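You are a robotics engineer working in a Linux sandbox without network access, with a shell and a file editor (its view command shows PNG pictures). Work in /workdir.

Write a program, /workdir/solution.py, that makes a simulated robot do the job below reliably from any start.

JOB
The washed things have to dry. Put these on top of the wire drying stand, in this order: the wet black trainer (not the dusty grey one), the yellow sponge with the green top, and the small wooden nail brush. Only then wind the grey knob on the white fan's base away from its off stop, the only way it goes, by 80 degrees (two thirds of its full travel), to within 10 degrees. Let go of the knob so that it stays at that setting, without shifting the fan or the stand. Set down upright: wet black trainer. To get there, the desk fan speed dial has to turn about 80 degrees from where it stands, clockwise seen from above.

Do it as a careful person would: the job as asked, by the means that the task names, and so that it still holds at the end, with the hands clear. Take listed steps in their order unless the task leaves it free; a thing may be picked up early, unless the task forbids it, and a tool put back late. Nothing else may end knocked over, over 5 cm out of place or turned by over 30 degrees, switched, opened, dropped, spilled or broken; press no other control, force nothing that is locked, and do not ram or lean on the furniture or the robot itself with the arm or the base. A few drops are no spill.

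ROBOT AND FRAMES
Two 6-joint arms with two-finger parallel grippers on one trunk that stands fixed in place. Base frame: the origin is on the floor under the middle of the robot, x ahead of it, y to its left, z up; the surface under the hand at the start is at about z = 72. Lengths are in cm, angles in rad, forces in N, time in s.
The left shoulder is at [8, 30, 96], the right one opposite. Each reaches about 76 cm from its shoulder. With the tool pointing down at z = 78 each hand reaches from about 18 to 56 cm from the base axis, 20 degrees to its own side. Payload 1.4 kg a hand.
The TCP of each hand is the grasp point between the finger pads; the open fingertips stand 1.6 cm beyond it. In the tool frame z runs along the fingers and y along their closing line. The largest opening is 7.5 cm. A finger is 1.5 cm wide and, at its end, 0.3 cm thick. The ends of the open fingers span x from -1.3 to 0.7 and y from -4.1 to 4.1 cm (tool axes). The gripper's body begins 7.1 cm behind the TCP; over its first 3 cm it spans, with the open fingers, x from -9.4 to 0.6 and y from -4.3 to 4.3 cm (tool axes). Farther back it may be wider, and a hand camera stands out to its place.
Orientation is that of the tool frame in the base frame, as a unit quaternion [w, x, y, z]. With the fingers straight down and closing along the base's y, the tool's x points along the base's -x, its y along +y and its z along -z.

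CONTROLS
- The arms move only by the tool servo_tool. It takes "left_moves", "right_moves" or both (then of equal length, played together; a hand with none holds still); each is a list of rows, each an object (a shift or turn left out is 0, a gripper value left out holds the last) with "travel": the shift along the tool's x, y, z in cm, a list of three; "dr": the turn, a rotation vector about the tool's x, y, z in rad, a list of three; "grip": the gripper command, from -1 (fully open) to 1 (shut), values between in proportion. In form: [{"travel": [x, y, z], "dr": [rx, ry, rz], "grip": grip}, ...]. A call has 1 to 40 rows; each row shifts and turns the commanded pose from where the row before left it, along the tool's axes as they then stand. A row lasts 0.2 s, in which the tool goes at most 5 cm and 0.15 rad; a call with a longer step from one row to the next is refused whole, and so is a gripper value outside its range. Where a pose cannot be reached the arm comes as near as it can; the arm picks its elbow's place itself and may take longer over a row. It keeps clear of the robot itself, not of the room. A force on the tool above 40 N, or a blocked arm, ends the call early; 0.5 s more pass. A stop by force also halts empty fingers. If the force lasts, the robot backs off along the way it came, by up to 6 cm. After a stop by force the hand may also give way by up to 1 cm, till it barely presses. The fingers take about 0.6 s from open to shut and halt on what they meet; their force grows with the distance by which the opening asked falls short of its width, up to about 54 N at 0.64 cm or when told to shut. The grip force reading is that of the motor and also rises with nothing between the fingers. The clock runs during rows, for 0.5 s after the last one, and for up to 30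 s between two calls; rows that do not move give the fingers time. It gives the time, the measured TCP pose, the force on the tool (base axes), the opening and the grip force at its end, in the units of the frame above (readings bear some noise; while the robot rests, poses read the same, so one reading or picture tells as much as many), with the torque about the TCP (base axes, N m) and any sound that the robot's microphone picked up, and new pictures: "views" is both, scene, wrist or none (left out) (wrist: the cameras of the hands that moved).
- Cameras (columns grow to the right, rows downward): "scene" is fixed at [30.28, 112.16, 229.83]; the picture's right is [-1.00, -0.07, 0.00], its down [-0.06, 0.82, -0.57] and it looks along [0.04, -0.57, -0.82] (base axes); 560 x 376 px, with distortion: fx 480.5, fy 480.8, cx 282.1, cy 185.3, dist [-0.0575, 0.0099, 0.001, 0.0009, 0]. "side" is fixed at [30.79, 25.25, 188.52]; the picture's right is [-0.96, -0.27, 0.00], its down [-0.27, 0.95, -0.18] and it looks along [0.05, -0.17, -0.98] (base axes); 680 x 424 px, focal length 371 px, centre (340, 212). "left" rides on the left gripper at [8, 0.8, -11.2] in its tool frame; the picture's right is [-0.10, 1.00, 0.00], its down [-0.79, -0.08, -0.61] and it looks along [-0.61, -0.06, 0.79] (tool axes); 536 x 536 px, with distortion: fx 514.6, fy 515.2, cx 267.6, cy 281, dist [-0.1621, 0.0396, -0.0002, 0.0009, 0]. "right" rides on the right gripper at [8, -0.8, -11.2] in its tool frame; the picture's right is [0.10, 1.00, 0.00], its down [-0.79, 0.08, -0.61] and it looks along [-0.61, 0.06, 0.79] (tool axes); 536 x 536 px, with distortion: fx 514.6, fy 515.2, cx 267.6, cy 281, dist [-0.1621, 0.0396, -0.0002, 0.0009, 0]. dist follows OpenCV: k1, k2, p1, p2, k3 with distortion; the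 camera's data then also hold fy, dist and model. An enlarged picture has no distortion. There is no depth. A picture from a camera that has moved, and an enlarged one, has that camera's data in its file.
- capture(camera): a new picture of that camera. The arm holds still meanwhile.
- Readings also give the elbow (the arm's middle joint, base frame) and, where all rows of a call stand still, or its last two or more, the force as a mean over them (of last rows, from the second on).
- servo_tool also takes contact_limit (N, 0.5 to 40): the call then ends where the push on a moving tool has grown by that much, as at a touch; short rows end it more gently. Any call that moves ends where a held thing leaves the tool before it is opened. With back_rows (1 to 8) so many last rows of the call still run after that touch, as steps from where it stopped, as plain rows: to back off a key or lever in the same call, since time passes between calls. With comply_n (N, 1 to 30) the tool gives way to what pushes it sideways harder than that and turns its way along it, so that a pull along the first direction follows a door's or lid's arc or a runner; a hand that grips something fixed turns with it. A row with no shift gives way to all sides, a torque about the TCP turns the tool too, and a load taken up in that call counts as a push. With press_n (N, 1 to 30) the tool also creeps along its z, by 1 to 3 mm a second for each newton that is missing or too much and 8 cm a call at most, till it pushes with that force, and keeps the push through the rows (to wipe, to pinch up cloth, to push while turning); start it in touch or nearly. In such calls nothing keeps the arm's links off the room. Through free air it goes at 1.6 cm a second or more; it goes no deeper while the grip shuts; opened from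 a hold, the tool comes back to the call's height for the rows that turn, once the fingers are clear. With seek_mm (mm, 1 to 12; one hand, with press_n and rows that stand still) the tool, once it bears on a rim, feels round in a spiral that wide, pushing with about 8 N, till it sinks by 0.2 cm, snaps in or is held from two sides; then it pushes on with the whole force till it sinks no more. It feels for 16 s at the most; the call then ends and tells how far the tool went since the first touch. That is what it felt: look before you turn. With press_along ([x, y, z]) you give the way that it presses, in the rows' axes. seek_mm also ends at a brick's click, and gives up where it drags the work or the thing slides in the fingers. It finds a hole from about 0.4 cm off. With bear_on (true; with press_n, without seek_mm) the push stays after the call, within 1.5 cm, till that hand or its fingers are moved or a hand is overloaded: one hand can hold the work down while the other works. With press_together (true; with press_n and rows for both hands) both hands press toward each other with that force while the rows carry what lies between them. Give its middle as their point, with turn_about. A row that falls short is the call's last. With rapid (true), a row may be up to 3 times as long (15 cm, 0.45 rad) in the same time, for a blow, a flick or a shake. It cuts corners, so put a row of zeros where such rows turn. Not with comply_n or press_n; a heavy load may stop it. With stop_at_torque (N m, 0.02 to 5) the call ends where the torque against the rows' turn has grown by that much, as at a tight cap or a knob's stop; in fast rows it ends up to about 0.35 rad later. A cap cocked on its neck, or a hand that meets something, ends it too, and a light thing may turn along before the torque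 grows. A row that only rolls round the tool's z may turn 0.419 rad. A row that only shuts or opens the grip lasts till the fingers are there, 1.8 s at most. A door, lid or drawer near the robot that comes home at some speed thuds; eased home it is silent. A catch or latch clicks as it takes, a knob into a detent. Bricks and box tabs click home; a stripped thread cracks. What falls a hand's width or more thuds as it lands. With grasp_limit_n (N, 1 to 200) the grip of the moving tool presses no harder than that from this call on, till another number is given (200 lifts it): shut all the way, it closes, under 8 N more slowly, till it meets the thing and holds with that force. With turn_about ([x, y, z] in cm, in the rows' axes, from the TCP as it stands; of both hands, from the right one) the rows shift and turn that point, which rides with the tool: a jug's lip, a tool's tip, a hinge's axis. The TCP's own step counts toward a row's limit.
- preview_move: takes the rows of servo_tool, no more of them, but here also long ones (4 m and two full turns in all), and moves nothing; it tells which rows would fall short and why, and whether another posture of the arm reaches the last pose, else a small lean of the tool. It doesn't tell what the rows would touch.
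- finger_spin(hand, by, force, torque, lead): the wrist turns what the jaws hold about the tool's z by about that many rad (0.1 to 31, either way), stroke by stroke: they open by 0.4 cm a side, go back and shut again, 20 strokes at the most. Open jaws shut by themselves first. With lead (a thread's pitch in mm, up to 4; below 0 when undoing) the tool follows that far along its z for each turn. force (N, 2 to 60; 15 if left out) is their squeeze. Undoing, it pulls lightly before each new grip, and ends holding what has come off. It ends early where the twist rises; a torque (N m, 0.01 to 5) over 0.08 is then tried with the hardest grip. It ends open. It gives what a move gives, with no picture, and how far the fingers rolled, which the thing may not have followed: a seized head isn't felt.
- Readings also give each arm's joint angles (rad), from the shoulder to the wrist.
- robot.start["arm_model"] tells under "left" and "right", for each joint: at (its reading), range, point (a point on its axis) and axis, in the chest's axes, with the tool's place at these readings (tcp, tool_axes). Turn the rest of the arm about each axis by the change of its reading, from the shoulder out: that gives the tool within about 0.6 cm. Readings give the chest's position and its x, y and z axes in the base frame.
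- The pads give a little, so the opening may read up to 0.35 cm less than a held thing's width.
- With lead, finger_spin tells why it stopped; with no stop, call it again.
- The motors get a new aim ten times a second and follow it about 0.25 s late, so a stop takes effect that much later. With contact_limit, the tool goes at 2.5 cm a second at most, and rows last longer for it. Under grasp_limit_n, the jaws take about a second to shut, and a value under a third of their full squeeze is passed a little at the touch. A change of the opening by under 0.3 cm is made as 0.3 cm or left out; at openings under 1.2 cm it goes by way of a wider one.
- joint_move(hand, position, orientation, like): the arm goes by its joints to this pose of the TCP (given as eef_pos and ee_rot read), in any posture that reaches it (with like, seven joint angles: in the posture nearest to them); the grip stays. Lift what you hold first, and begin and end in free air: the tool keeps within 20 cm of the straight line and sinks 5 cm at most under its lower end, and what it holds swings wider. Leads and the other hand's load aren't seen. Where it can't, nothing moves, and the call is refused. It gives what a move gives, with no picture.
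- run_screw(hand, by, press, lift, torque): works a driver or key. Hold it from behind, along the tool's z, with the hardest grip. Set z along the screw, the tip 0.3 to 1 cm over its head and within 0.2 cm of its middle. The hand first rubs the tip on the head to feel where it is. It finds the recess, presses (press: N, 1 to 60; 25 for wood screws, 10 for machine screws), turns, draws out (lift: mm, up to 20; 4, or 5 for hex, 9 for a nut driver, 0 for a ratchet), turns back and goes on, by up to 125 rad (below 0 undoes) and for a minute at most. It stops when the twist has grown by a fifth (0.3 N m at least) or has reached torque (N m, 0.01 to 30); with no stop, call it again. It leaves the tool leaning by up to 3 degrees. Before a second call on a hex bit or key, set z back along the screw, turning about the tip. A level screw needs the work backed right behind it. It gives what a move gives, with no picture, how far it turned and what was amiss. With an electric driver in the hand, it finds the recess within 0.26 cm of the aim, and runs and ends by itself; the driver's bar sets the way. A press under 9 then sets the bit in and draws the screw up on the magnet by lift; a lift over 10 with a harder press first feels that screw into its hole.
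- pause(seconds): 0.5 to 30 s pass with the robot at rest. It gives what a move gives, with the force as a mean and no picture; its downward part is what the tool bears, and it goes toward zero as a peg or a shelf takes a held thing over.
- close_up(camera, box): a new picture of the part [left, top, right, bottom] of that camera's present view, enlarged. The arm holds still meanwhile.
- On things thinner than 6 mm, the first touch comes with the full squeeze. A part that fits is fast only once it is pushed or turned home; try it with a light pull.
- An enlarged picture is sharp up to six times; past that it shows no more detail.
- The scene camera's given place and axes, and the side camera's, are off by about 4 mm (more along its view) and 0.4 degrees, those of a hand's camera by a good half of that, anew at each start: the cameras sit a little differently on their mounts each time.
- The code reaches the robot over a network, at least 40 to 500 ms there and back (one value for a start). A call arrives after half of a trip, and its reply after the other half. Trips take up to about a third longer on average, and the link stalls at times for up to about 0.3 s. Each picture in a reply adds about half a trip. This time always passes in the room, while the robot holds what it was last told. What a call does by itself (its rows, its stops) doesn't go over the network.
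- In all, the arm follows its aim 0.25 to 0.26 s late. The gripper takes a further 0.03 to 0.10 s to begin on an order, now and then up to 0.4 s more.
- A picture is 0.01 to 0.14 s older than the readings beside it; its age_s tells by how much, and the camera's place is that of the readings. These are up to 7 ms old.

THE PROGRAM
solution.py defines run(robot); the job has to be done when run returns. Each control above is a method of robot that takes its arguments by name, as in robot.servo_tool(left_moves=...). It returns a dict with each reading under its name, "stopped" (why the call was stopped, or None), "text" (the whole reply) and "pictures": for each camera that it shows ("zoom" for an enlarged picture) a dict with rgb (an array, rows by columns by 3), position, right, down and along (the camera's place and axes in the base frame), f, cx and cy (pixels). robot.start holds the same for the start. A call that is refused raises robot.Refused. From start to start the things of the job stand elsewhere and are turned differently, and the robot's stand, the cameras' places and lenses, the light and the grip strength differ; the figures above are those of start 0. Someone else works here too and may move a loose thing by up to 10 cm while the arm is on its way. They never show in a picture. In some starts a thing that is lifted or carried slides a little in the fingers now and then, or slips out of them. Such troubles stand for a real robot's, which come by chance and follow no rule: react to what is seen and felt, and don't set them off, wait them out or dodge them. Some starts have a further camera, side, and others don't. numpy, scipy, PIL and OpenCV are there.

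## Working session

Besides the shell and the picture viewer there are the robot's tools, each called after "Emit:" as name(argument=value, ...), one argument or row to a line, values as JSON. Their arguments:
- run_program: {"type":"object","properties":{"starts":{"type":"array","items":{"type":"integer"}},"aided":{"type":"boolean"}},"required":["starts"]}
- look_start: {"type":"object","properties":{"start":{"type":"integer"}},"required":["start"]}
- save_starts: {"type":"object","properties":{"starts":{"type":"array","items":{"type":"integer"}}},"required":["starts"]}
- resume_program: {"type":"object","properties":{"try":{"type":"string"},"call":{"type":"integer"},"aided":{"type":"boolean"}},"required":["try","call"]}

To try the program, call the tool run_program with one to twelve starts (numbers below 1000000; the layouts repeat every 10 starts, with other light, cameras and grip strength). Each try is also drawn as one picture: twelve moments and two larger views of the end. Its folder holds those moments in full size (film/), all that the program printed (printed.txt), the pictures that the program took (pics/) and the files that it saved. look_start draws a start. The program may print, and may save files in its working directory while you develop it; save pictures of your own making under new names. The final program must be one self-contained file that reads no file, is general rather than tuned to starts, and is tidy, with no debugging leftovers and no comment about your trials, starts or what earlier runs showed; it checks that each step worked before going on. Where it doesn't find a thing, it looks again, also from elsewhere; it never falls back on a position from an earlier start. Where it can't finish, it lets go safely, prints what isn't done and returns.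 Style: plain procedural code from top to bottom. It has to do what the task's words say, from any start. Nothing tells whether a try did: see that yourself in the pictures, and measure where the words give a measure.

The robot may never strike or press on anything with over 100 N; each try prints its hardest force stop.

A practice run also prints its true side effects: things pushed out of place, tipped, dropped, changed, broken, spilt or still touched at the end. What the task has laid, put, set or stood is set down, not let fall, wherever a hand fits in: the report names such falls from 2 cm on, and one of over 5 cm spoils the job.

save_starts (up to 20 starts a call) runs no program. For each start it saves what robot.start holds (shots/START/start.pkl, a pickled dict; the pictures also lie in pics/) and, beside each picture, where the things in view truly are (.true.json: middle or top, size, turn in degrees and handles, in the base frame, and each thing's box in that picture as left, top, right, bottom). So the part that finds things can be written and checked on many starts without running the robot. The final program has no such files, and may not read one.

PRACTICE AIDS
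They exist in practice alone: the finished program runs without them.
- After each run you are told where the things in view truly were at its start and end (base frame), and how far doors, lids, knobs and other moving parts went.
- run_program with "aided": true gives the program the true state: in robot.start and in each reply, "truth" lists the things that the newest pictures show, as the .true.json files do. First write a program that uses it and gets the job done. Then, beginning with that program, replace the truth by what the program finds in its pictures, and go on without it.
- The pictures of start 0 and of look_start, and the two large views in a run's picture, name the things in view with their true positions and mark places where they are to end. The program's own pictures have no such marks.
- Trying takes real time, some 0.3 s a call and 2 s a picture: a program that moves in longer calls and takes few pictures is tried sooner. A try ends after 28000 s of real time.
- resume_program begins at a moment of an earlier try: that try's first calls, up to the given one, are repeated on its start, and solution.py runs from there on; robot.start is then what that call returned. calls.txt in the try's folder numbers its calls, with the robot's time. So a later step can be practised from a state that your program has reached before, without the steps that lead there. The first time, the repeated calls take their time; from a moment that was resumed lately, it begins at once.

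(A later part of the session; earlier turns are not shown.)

View /workdir/runs/115_start1044/film.png

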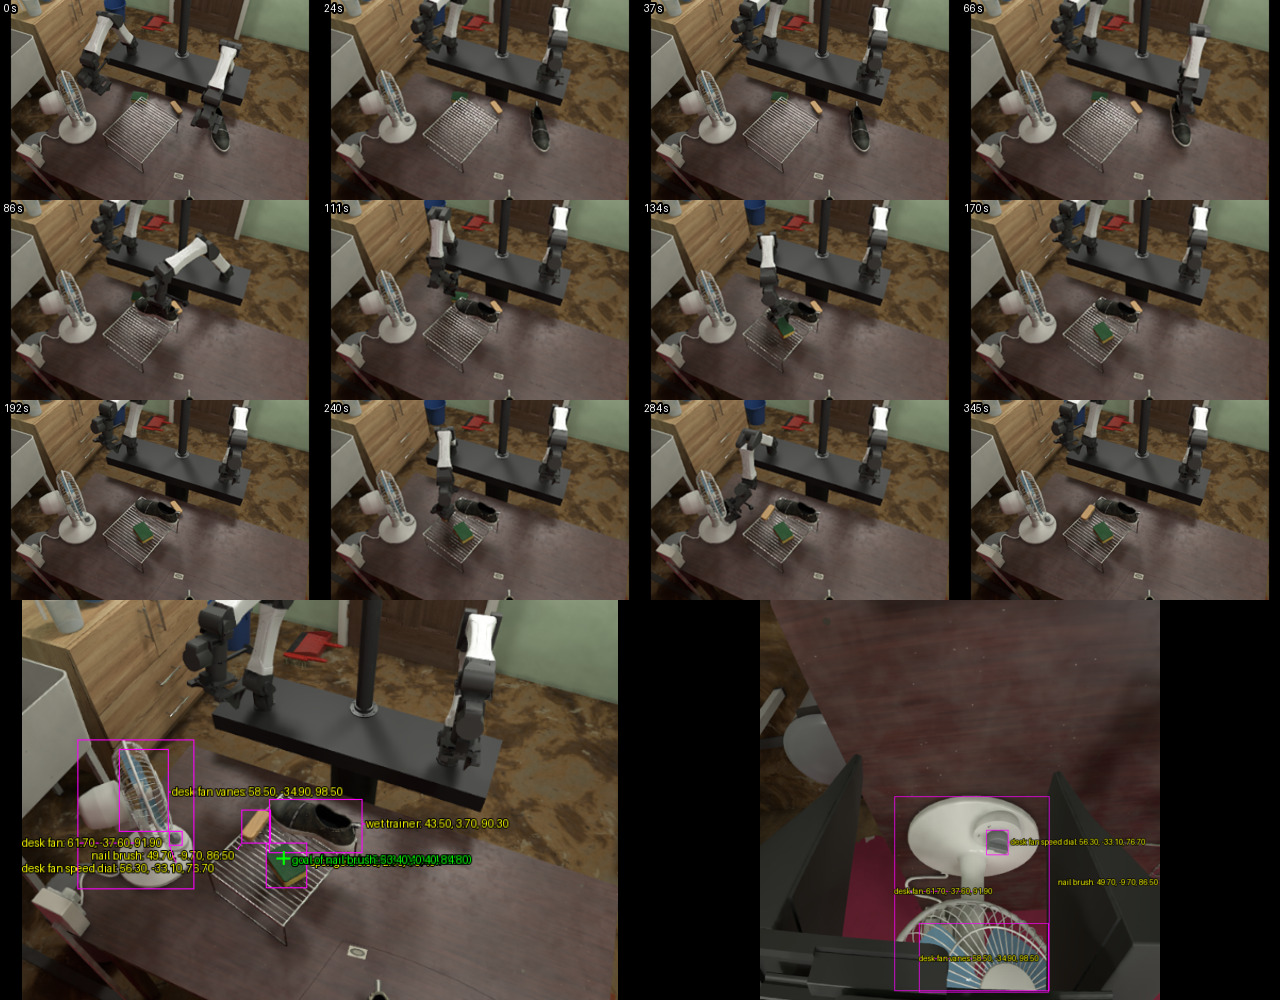

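View /workdir/runs/115_start1041/film.png

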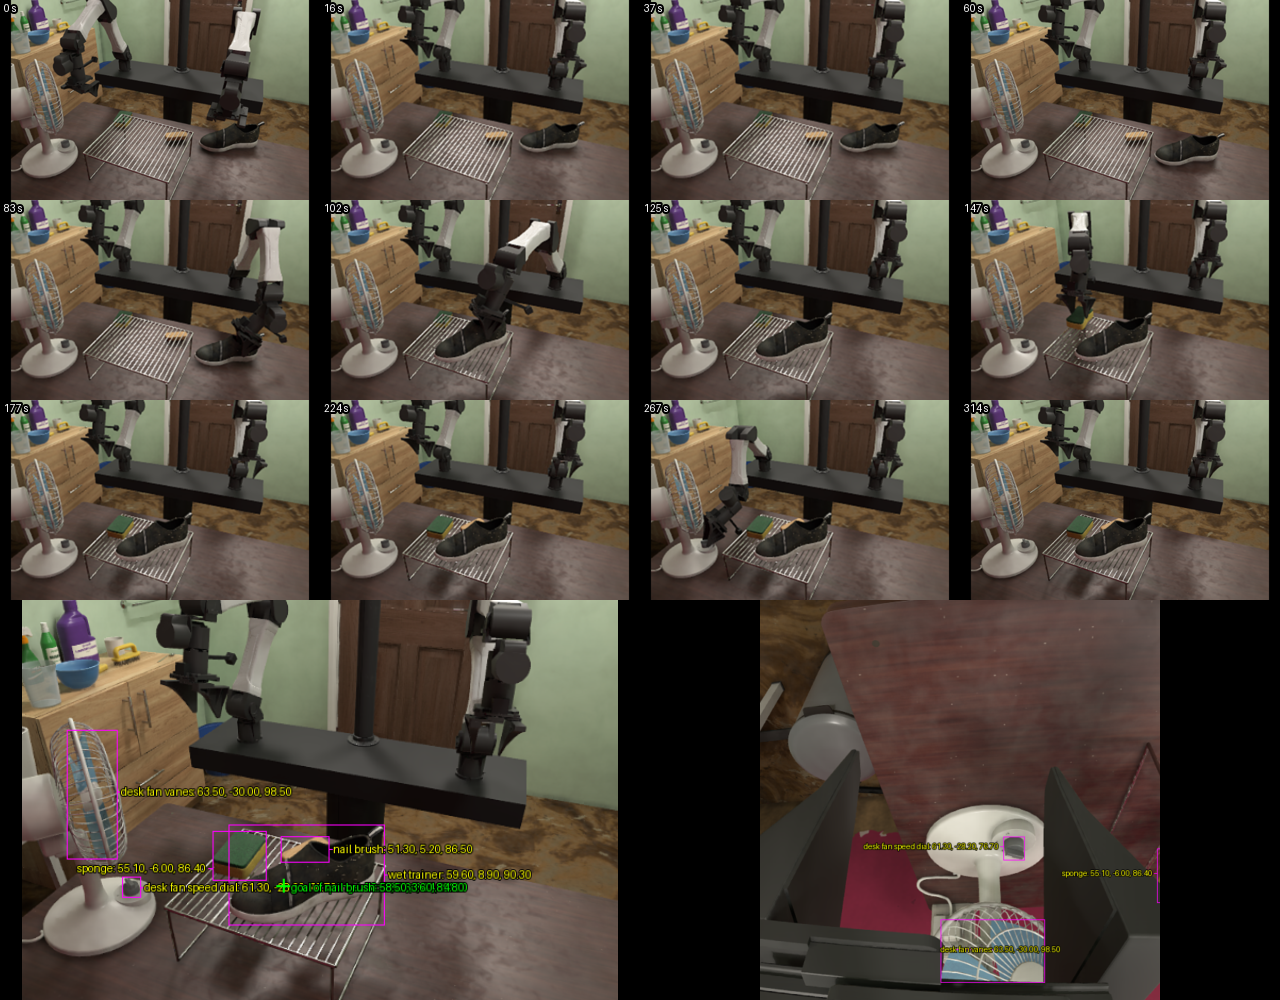

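Emit:
run_program(
  starts=[1050,1051,1052,1053,1054,1055,1056,1057,1058,1059],
)

```text
start 1050: the program ran to its end; ended at 387 s after 182 calls; force stops 0; side effects: none; picture: runs/116_start1050/film.png
truly, at the start (base frame, cm): wet trainer middle [39.6, 39.9, 77.5], turned -78.0 degrees; wire drying stand top [57.4, 5.8, 84.8], turned -154.0 degrees; sponge middle [38.1, -32.7, 73.6]; nail brush middle [31.5, 12.0, 73.7], turned 63.0 degrees; desk fan speed dial middle [61.3, -28.2, 76.7], turned to 0.0 degrees (shut 0.0, open 120.0); desk fan vanes middle [63.5, -30.0, 98.5], turned to -0.6 degrees (shut 0.0, open 180.0); desk fan middle [66.7, -32.6, 91.9], turned -129.0 degrees; wire drying stand middle [57.4, 5.8, 78.4], turned -154.0 degrees
truly, at the end (base frame, cm): wet trainer middle [62.2, 10.5, 90.3], turned -29.0 degrees; wire drying stand top [57.4, 5.8, 84.8], turned -153.0 degrees; sponge middle [52.9, -3.3, 86.4]; nail brush middle [46.5, 6.5, 86.5], turned -33.0 degrees; desk fan speed dial middle [61.3, -28.2, 76.7], turned to 83.4 degrees (shut 0.0, open 120.0); desk fan vanes middle [63.5, -30.0, 98.5], turned to 205646.8 degrees (shut 0.0, open 180.0)
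truly, parts that move: desk fan speed dial turns from 0 (shut) to 120 (open) degrees: 0 at the start, 0 to 83.4 on the way, 83.4 at the end; desk fan vanes turns from 0 (shut) to 180 (open) degrees: -0.6 at the start, -0.6 to 205647 on the way, 205647 at the end
Done: trainer, sponge and brush are on the stand, and the knob is set.

start 1051: the program ran to its end; ended at 263 s after 148 calls; force stops 0; side effects: none; picture: runs/116_start1051/film.png
truly, at the start (base frame, cm): wet trainer middle [33.0, 32.4, 77.5], turned -66.0 degrees; wire drying stand top [58.2, 3.7, 84.8], turned -93.0 degrees; sponge middle [34.2, -17.0, 73.6]; nail brush middle [38.3, 10.6, 73.7], turned 118.0 degrees; desk fan speed dial middle [61.3, -28.2, 76.7], turned to 0.0 degrees (shut 0.0, open 120.0); desk fan vanes middle [63.5, -30.0, 98.5], turned to -0.6 degrees (shut 0.0, open 180.0); desk fan middle [66.7, -32.6, 91.9], turned -129.0 degrees; wire drying stand middle [58.2, 3.7, 78.4], turned -93.0 degrees
truly, at the end (base frame, cm): wet trainer middle [59.3, 9.7, 90.3], turned -52.0 degrees; wire drying stand top [58.2, 3.7, 84.8], turned -93.0 degrees; sponge middle [55.8, -5.2, 86.4]; nail brush middle [48.3, 1.1, 86.5], turned 80.0 degrees; desk fan speed dial middle [61.3, -28.2, 76.7], turned to 78.3 degrees (shut 0.0, open 120.0); desk fan vanes middle [63.5, -30.0, 98.5], turned to 83388.6 degrees (shut 0.0, open 180.0)
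truly, parts that move: desk fan speed dial turns from 0 (shut) to 120 (open) degrees: 0 at the start, 0 to 78.3 on the way, 78.3 at the end; desk fan vanes turns from 0 (shut) to 180 (open) degrees: -0.6 at the start, -0.6 to 83388.6 on the way, 83388.6 at the end
Done: trainer, sponge and brush are on the stand, and the knob is set.

start 1052: the program ran to its end; ended at 343 s after 153 calls; force stops 0; side effects: none; picture: runs/116_start1052/film.png
truly, at the start (base frame, cm): wet trainer middle [42.0, 41.7, 77.5], turned -95.0 degrees; wire drying stand top [60.4, 4.9, 84.8], turned -96.0 degrees; sponge middle [46.3, -22.0, 73.6]; nail brush middle [35.2, 1.8, 73.7], turned 12.0 degrees; desk fan speed dial middle [66.3, -28.2, 76.7], turned to 0.0 degrees (shut 0.0, open 120.0); desk fan vanes middle [68.5, -30.0, 98.5], turned to -0.6 degrees (shut 0.0, open 180.0); desk fan middle [71.7, -32.6, 91.9], turned -129.0 degrees; wire drying stand middle [60.4, 4.9, 78.4], turned -96.0 degrees
truly, at the end (base frame, cm): wet trainer middle [60.6, 11.9, 90.3], turned -41.0 degrees; wire drying stand top [60.4, 4.9, 84.8], turned -96.0 degrees; sponge middle [64.9, -3.7, 86.4]; nail brush middle [52.6, -3.0, 86.5], turned 33.0 degrees; desk fan speed dial middle [66.3, -28.1, 76.7], turned to 78.1 degrees (shut 0.0, open 120.0)
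truly, parts that move: desk fan speed dial turns from 0 (shut) to 120 (open) degrees: 0 at the start, 0 to 78.1 on the way, 78.1 at the end; desk fan vanes turns from 0 (shut) to 180 (open) degrees: -0.6 at the start, -0.6 to 79172.6 on the way, 79172.6 at the end
Done: trainer, sponge and brush are on the stand, and the knob is set.

start 1053: the program ran to its end; ended at 276 s after 149 calls; force stops 0; side effects: none; picture: runs/116_start1053/film.png
truly, at the start (base frame, cm): wet trainer middle [49.3, 30.1, 77.5], turned 180.0 degrees; wire drying stand top [58.8, 0.8, 84.8], turned -180.0 degrees; sponge middle [33.5, -22.6, 73.6]; nail brush middle [28.6, 0.5, 73.7], turned 42.0 degrees; desk fan speed dial middle [61.3, -28.2, 76.7], turned to 0.0 degrees (shut 0.0, open 120.0); desk fan vanes middle [63.5, -30.0, 98.5], turned to -0.6 degrees (shut 0.0, open 180.0); desk fan middle [66.7, -32.6, 91.9], turned -129.0 degrees; wire drying stand middle [58.8, 0.8, 78.4], turned -180.0 degrees
truly, at the end (base frame, cm): wet trainer middle [53.5, 8.0, 90.3], turned 177.0 degrees; wire drying stand top [58.8, 0.8, 84.8], turned -180.0 degrees; sponge middle [63.0, -4.8, 86.4]; nail brush middle [50.0, -4.9, 86.5], turned 61.0 degrees; desk fan speed dial middle [61.3, -28.1, 76.7], turned to 78.6 degrees (shut 0.0, open 120.0); desk fan vanes middle [63.5, -30.0, 98.5], turned to 83994.4 degrees (shut 0.0, open 180.0)
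truly, parts that move: desk fan speed dial turns from 0 (shut) to 120 (open) degrees: 0 at the start, 0 to 79 on the way, 78.6 at the end; desk fan vanes turns from 0 (shut) to 180 (open) degrees: -0.6 at the start, -0.6 to 83994.4 on the way, 83994.4 at the end
Done: trainer, sponge and brush are on the stand, and the knob is set.

start 1054: the program ran to its end; ended at 268 s after 149 calls; force stops 0; side effects: none; picture: runs/116_start1054/film.png
truly, at the start (base frame, cm): wet trainer middle [32.7, 36.1, 77.5], turned 26.0 degrees; wire drying stand top [53.4, -0.4, 84.8], turned 166.0 degrees; sponge middle [29.0, -14.1, 73.6]; nail brush middle [27.9, 9.2, 73.7], turned -127.0 degrees; desk fan speed dial middle [56.3, -33.2, 76.7], turned to 0.0 degrees (shut 0.0, open 120.0); desk fan vanes middle [58.5, -35.0, 98.5], turned to -0.6 degrees (shut 0.0, open 180.0); desk fan middle [61.7, -37.6, 91.9], turned -129.0 degrees; wire drying stand middle [53.4, -0.4, 78.4], turned 166.0 degrees; desk fan cord middle [76.3, -47.8, 73.2]
truly, at the end (base frame, cm): wet trainer middle [52.9, 9.8, 90.3], turned -17.0 degrees; wire drying stand top [53.4, -0.4, 84.8], turned 166.0 degrees; sponge middle [44.6, -2.5, 86.4]; nail brush middle [53.6, -8.1, 86.5], turned 178.0 degrees; desk fan speed dial middle [56.3, -33.1, 76.7], turned to 79.0 degrees (shut 0.0, open 120.0); desk fan vanes middle [58.5, -34.9, 98.5], turned to 82858.4 degrees (shut 0.0, open 180.0); desk fan middle [61.7, -37.6, 91.9], turned -129.0 degrees
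truly, parts that move: desk fan speed dial turns from 0 (shut) to 120 (open) degrees: 0 at the start, 0 to 79 on the way, 79 at the end; desk fan vanes turns from 0 (shut) to 180 (open) degrees: -0.6 at the start, -0.6 to 82858.4 on the way, 82858.4 at the end
Done: trainer, sponge and brush are on the stand, and the knob is set.

start 1055: the program ran to its end; ended at 326 s after 157 calls; force stops 0; side effects: none; picture: runs/116_start1055/film.png
truly, at the start (base frame, cm): wet trainer middle [51.5, 33.1, 77.5], turned -178.0 degrees; wire drying stand top [53.1, 4.3, 84.8], turned -80.0 degrees; sponge middle [38.5, -26.2, 73.6]; nail brush middle [29.2, 6.0, 73.7], turned 65.0 degrees; desk fan speed dial middle [61.3, -28.2, 76.7], turned to 0.0 degrees (shut 0.0, open 120.0); desk fan vanes middle [63.5, -30.0, 98.5], turned to -0.6 degrees (shut 0.0, open 180.0); desk fan middle [66.7, -32.6, 91.9], turned -129.0 degrees; wire drying stand middle [53.1, 4.3, 78.4], turned -80.0 degrees
truly, at the end (base frame, cm): wet trainer middle [51.8, 13.6, 90.3], turned -179.0 degrees; wire drying stand top [53.1, 4.3, 84.8], turned -80.0 degrees; sponge middle [58.3, -3.6, 86.4]; nail brush middle [46.2, 1.0, 86.5], turned 45.0 degrees; desk fan speed dial middle [61.3, -28.2, 76.7], turned to 79.2 degrees (shut 0.0, open 120.0); desk fan vanes middle [63.5, -30.0, 98.5], turned to 99037.5 degrees (shut 0.0, open 180.0)
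truly, parts that move: desk fan speed dial turns from 0 (shut) to 120 (open) degrees: 0 at the start, 0 to 79.2 on the way, 79.2 at the end; desk fan vanes turns from 0 (shut) to 180 (open) degrees: -0.6 at the start, -0.6 to 99037.5 on the way, 99037.5 at the end
Done: trainer, sponge and brush are on the stand, and the knob is set.

start 1056: the program ran to its end; ended at 275 s after 149 calls; force stops 0; side effects: none; picture: runs/116_start1056/film.png
truly, at the start (base frame, cm): wet trainer middle [53.0, 39.5, 77.5], turned 133.0 degrees; wire drying stand top [49.1, 2.7, 84.8], turned 91.0 degrees; sponge middle [29.5, -24.0, 73.6]; nail brush middle [29.2, 13.4, 73.7], turned -105.0 degrees; desk fan speed dial middle [61.3, -28.2, 76.7], turned to 0.0 degrees (shut 0.0, open 120.0); desk fan vanes middle [63.5, -30.0, 98.5], turned to -0.6 degrees (shut 0.0, open 180.0); desk fan middle [66.7, -32.6, 91.9], turned -129.0 degrees; wire drying stand middle [49.1, 2.7, 78.4], turned 91.0 degrees
truly, at the end (base frame, cm): wet trainer middle [49.9, 11.9, 90.3], turned -167.0 degrees; wire drying stand top [49.1, 2.7, 84.8], turned 91.0 degrees; sponge middle [54.7, -3.8, 86.4]; nail brush middle [40.9, -4.2, 86.5], turned -104.0 degrees; desk fan speed dial middle [61.3, -28.2, 76.7], turned to 79.5 degrees (shut 0.0, open 120.0); desk fan vanes middle [63.5, -30.0, 98.5], turned to 88411.9 degrees (shut 0.0, open 180.0)
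truly, parts that move: desk fan speed dial turns from 0 (shut) to 120 (open) degrees: 0 at the start, 0 to 79.5 on the way, 79.5 at the end; desk fan vanes turns from 0 (shut) to 180 (open) degrees: -0.6 at the start, -0.6 to 88411.9 on the way, 88411.9 at the end
Done: trainer, sponge and brush are on the stand, and the knob is set.

start 1057: the program ran to its end; ended at 297 s after 163 calls; force stops 0; side effects: none; picture: runs/116_start1057/film.png
truly, at the start (base frame, cm): wet trainer middle [43.2, 36.4, 77.5], turned 170.0 degrees; wire drying stand top [58.0, 5.5, 84.8], turned 83.0 degrees; sponge middle [44.2, -23.5, 73.6]; nail brush middle [36.4, 16.0, 73.7], turned 152.0 degrees; desk fan speed dial middle [66.3, -28.2, 76.7], turned to 0.0 degrees (shut 0.0, open 120.0); desk fan vanes middle [68.5, -30.0, 98.5], turned to -0.6 degrees (shut 0.0, open 180.0); wire drying stand middle [58.0, 5.5, 78.4], turned 83.0 degrees; desk fan middle [71.7, -32.6, 91.9], turned -129.0 degrees
truly, at the end (base frame, cm): wet trainer middle [54.2, 15.1, 90.3], turned 141.0 degrees; wire drying stand top [58.0, 5.5, 84.8], turned 83.0 degrees; sponge middle [63.6, -1.2, 86.4]; nail brush middle [51.3, 0.7, 86.5], turned 116.0 degrees; desk fan speed dial middle [66.3, -28.1, 76.7], turned to 79.7 degrees (shut 0.0, open 120.0)
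truly, parts that move: desk fan speed dial turns from 0 (shut) to 120 (open) degrees: 0 at the start, 0 to 79.7 on the way, 79.7 at the end; desk fan vanes turns from 0 (shut) to 180 (open) degrees: -0.6 at the start, -0.6 to 64549.9 on the way, 64549.9 at the end
Done: trainer, sponge and brush are on the stand, and the knob is set.

start 1058: the program ran to its end; ended at 306 s after 152 calls; force stops 0; side effects: none; picture: runs/116_start1058/film.png
truly, at the start (base frame, cm): wet trainer middle [36.9, 36.9, 77.5], turned 47.0 degrees; wire drying stand top [49.9, 3.6, 84.8], turned 176.0 degrees; sponge middle [30.0, -29.0, 73.6]; nail brush middle [24.9, 5.3, 73.7], turned 91.0 degrees; desk fan speed dial middle [56.3, -28.2, 76.7], turned to 0.0 degrees (shut 0.0, open 120.0); wire drying stand middle [49.9, 3.6, 78.4], turned 176.0 degrees; desk fan vanes middle [58.5, -30.0, 98.5], turned to -0.6 degrees (shut 0.0, open 180.0); desk fan middle [61.7, -32.6, 91.9], turned -129.0 degrees
truly, at the end (base frame, cm): wet trainer middle [50.9, 9.2, 90.3], turned -18.0 degrees; wire drying stand top [49.9, 3.6, 84.8], turned 176.0 degrees; sponge middle [44.8, -1.9, 86.4]; nail brush middle [55.7, -3.2, 86.5], turned 40.0 degrees; desk fan speed dial middle [56.3, -28.2, 76.7], turned to 79.8 degrees (shut 0.0, open 120.0); desk fan vanes middle [58.5, -30.0, 98.5], turned to 116162.6 degrees (shut 0.0, open 180.0); desk fan middle [61.7, -32.6, 91.9], turned -129.0 degrees
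truly, parts that move: desk fan speed dial turns from 0 (shut) to 120 (open) degrees: 0 at the start, 0 to 79.8 on the way, 79.8 at the end; desk fan vanes turns from 0 (shut) to 180 (open) degrees: -0.6 at the start, -0.6 to 116163 on the way, 116163 at the end
Done: trainer, sponge and brush are on the stand, and the knob is set.

start 1059: the program ran to its end; ended at 277 s after 147 calls; force stops 0; side effects: none; picture: runs/116_start1059/film.png
truly, at the start (base frame, cm): wet trainer middle [46.7, 40.6, 77.5], turned -136.0 degrees; wire drying stand top [51.6, 4.8, 84.8], turned 89.0 degrees; sponge middle [28.9, -14.9, 73.6]; nail brush middle [29.2, 14.9, 73.7], turned 52.0 degrees; desk fan speed dial middle [61.3, -28.2, 76.7], turned to 0.0 degrees (shut 0.0, open 120.0); desk fan vanes middle [63.5, -30.0, 98.5], turned to -0.6 degrees (shut 0.0, open 180.0); desk fan middle [66.7, -32.6, 91.9], turned -129.0 degrees; wire drying stand middle [51.6, 4.8, 78.4], turned 89.0 degrees
truly, at the end (base frame, cm): wet trainer middle [51.9, 12.6, 90.3], turned -167.0 degrees; wire drying stand top [51.6, 4.8, 84.8], turned 89.0 degrees; sponge middle [55.8, -4.6, 86.4]; nail brush middle [43.0, -5.0, 86.5], turned 74.0 degrees; desk fan speed dial middle [61.3, -28.2, 76.7], turned to 79.8 degrees (shut 0.0, open 120.0); desk fan vanes middle [63.5, -30.0, 98.5], turned to 84246.9 degrees (shut 0.0, open 180.0)
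truly, parts that move: desk fan speed dial turns from 0 (shut) to 120 (open) degrees: 0 at the start, 0 to 79.8 on the way, 79.8 at the end; desk fan vanes turns from 0 (shut) to 180 (open) degrees: -0.6 at the start, -0.6 to 84246.9 on the way, 84246.9 at the end
Done: trainer, sponge and brush are on the stand, and the knob is set.
```

```bash
cd /workdir && for s in 0 1 2 3 4 5 6 7 8 9; do d=runs/116_start105$s; echo "105$s: $(ls $d/pics | grep png | sed 's/.png//;s/_zoom/z/;s/_scene/SC/;s/_side/SI/;s/_left/l/;s/_right/r/' | tr '\n' ' ')"; done; cmp solution.py v/final_v43.py && cmp solution.py runs/116_start1059/solution.py && echo "final in place"; grep -n "^import\|^from" solution.py; grep -c "" solution.py
```

```text
1050: 000l 000r 000SC 000SI 004SC 005SI 006z 008z 012l 021SC 022SI 023z 024z 028l 032l 046z 047z 063z 064z 068r 072r 075r 078r 084z 085z 099r 102z 103z 106l 110l 121z 122z 133l 135z 136z 138z 139z 140z 141z 142z 143z 146r 147r 148z 151r 155r 156z 187r 188r 189z 192r 196r 197z 212r 213r 214z 
1051: 000l 000r 000SC 000SI 004SC 005SI 006z 008z 012l 016l 029z 030z 045z 046z 050r 054r 057r 060r 062r 069z 070z 084r 086z 087z 091r 095r 107z 108z 120r 123z 124z 125z 126z 127z 128z 129z 130z 133r 134r 135z 138r 142r 143z 174r 175r 176z 
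1052: 000l 000r 000SC 000SI 004SC 005SI 006z 008z 012l 016l 032z 033z 049z 050z 055r 059r 063r 065r 068r 076z 077z 092r 094z 095z 099r 102r 114z 115z 128r 130z 131z 132z 133z 135z 136z 137z 138z 141r 142r 143z 146r 150r 151z 183r 184r 185z 
1053: 000l 000r 000SC 000SI 004SC 005SI 006z 008z 012l 016l 030z 031z 046z 047z 051r 055r 058r 061r 063r 071z 072z 087r 090z 091z 095r 098r 109z 110z 122r 125z 126z 127z 128z 129z 130z 131z 132z 135r 136r 137z 140r 143r 144z 175r 176r 177z 
1054: 000l 000r 000SC 000SI 004SC 005SI 006z 008z 012l 015l 028z 029z 045z 046z 050r 054r 057r 060r 062r 070z 071z 086r 088z 089z 093r 097r 108z 109z 122r 125z 126z 127z 128z 129z 130z 131z 132z 135r 136r 137z 140r 144r 145z 175r 176r 177z 
1055: 000l 000r 000SC 000SI 004SC 005SI 006z 008z 014l 017l 032z 033z 050z 051z 055r 059r 063r 065r 068r 075z 077z 093r 095z 097z 101r 104r 115z 116z 130r 132z 133z 134z 135z 136z 137z 138z 139z 144r 145r 146z 149r 153r 154z 187r 188r 189z 
1056: 000l 000r 000SC 000SI 004SC 005SI 006z 008z 012l 016l 029z 030z 046z 047z 051r 055r 058r 061r 069z 070z 085r 087z 088z 092r 096r 106z 107z 121r 124z 125z 126z 127z 128z 129z 130z 131z 134r 135r 136z 139r 143r 144z 175r 176r 177z 
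1057: 000l 000r 000SC 000SI 004SC 005SI 006z 008z 012l 021SC 022SI 023z 024z 028l 032l 045z 046z 061z 062z 066r 070r 073r 076r 078r 086z 087z 101r 104z 105z 108l 112l 122z 123z 135l 137z 138z 139z 140z 141z 142z 143z 144z 150r 151r 152z 154r 159r 160z 191r 192r 193z 
1058: 000l 000r 000SC 000SI 003SC 004SI 005z 007z 011l 015l 028z 029z 047z 048z 052r 056r 059r 062r 064r 072z 073z 087r 089z 090z 095r 098r 109z 110z 124r 126z 127z 128z 129z 130z 131z 132z 133z 137r 138r 139z 141r 146r 147z 179r 180r 181z 
1059: 000l 000r 000SC 000SI 004SC 005SI 006z 008z 012l 016l 029z 030z 046z 047z 052r 055r 059r 061r 069z 070z 084r 086z 087z 092r 095r 106z 107z 119r 122z 123z 124z 125z 126z 127z 128z 129z 132r 133r 134z 137r 141r 142z 174r 175r 176z 
final in place
8:from itertools import product
9:from types import SimpleNamespace
11:import cv2
12:import numpy as np
13:from scipy.optimize import minimize
14:from scipy.spatial import ConvexHull
15:from scipy.spatial.transform import Rotation
1542
```

View /workdir/runs/116_start1050/film.png

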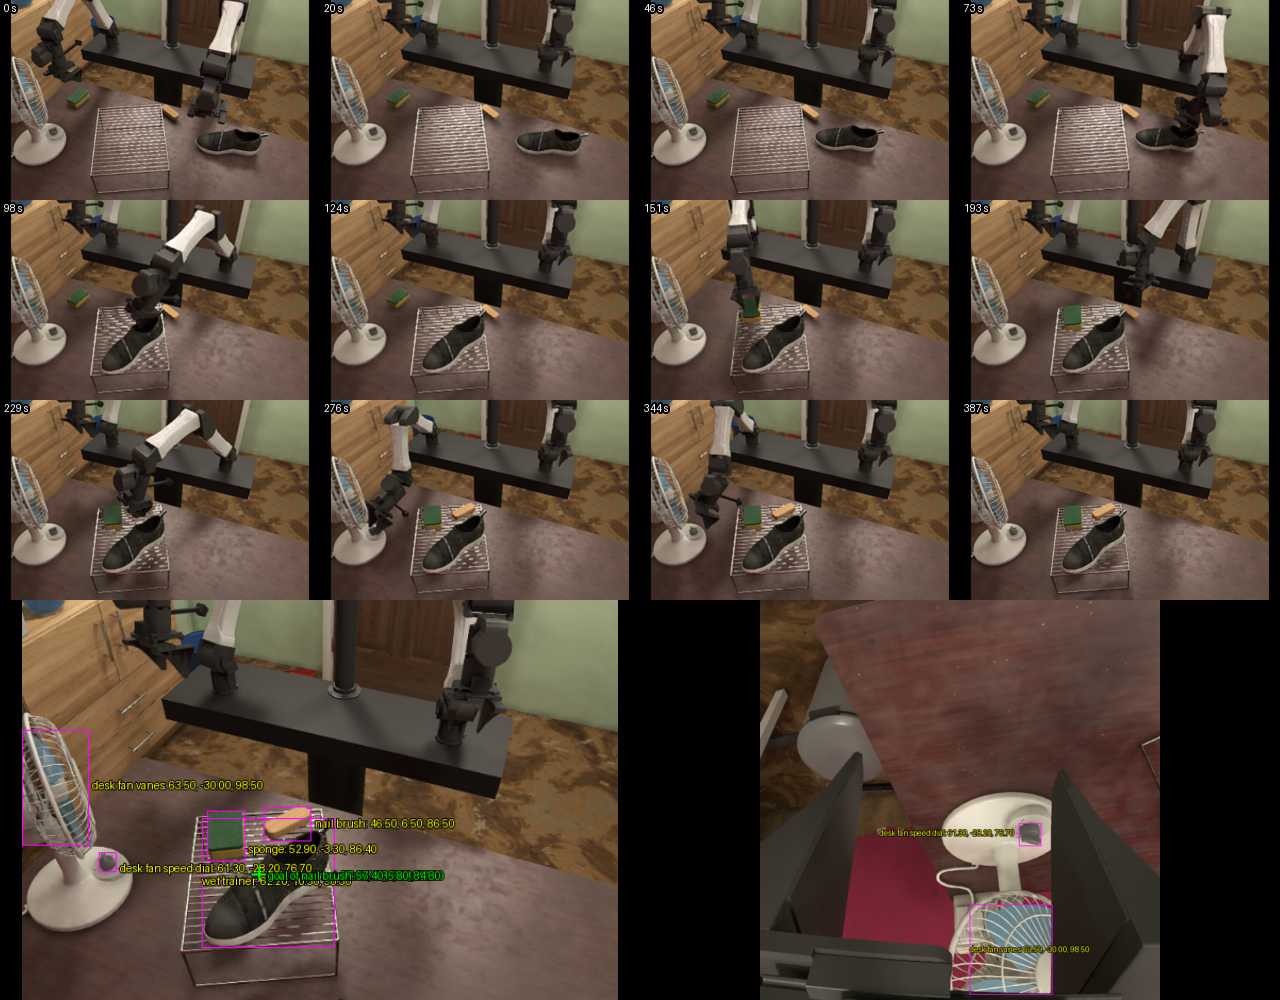

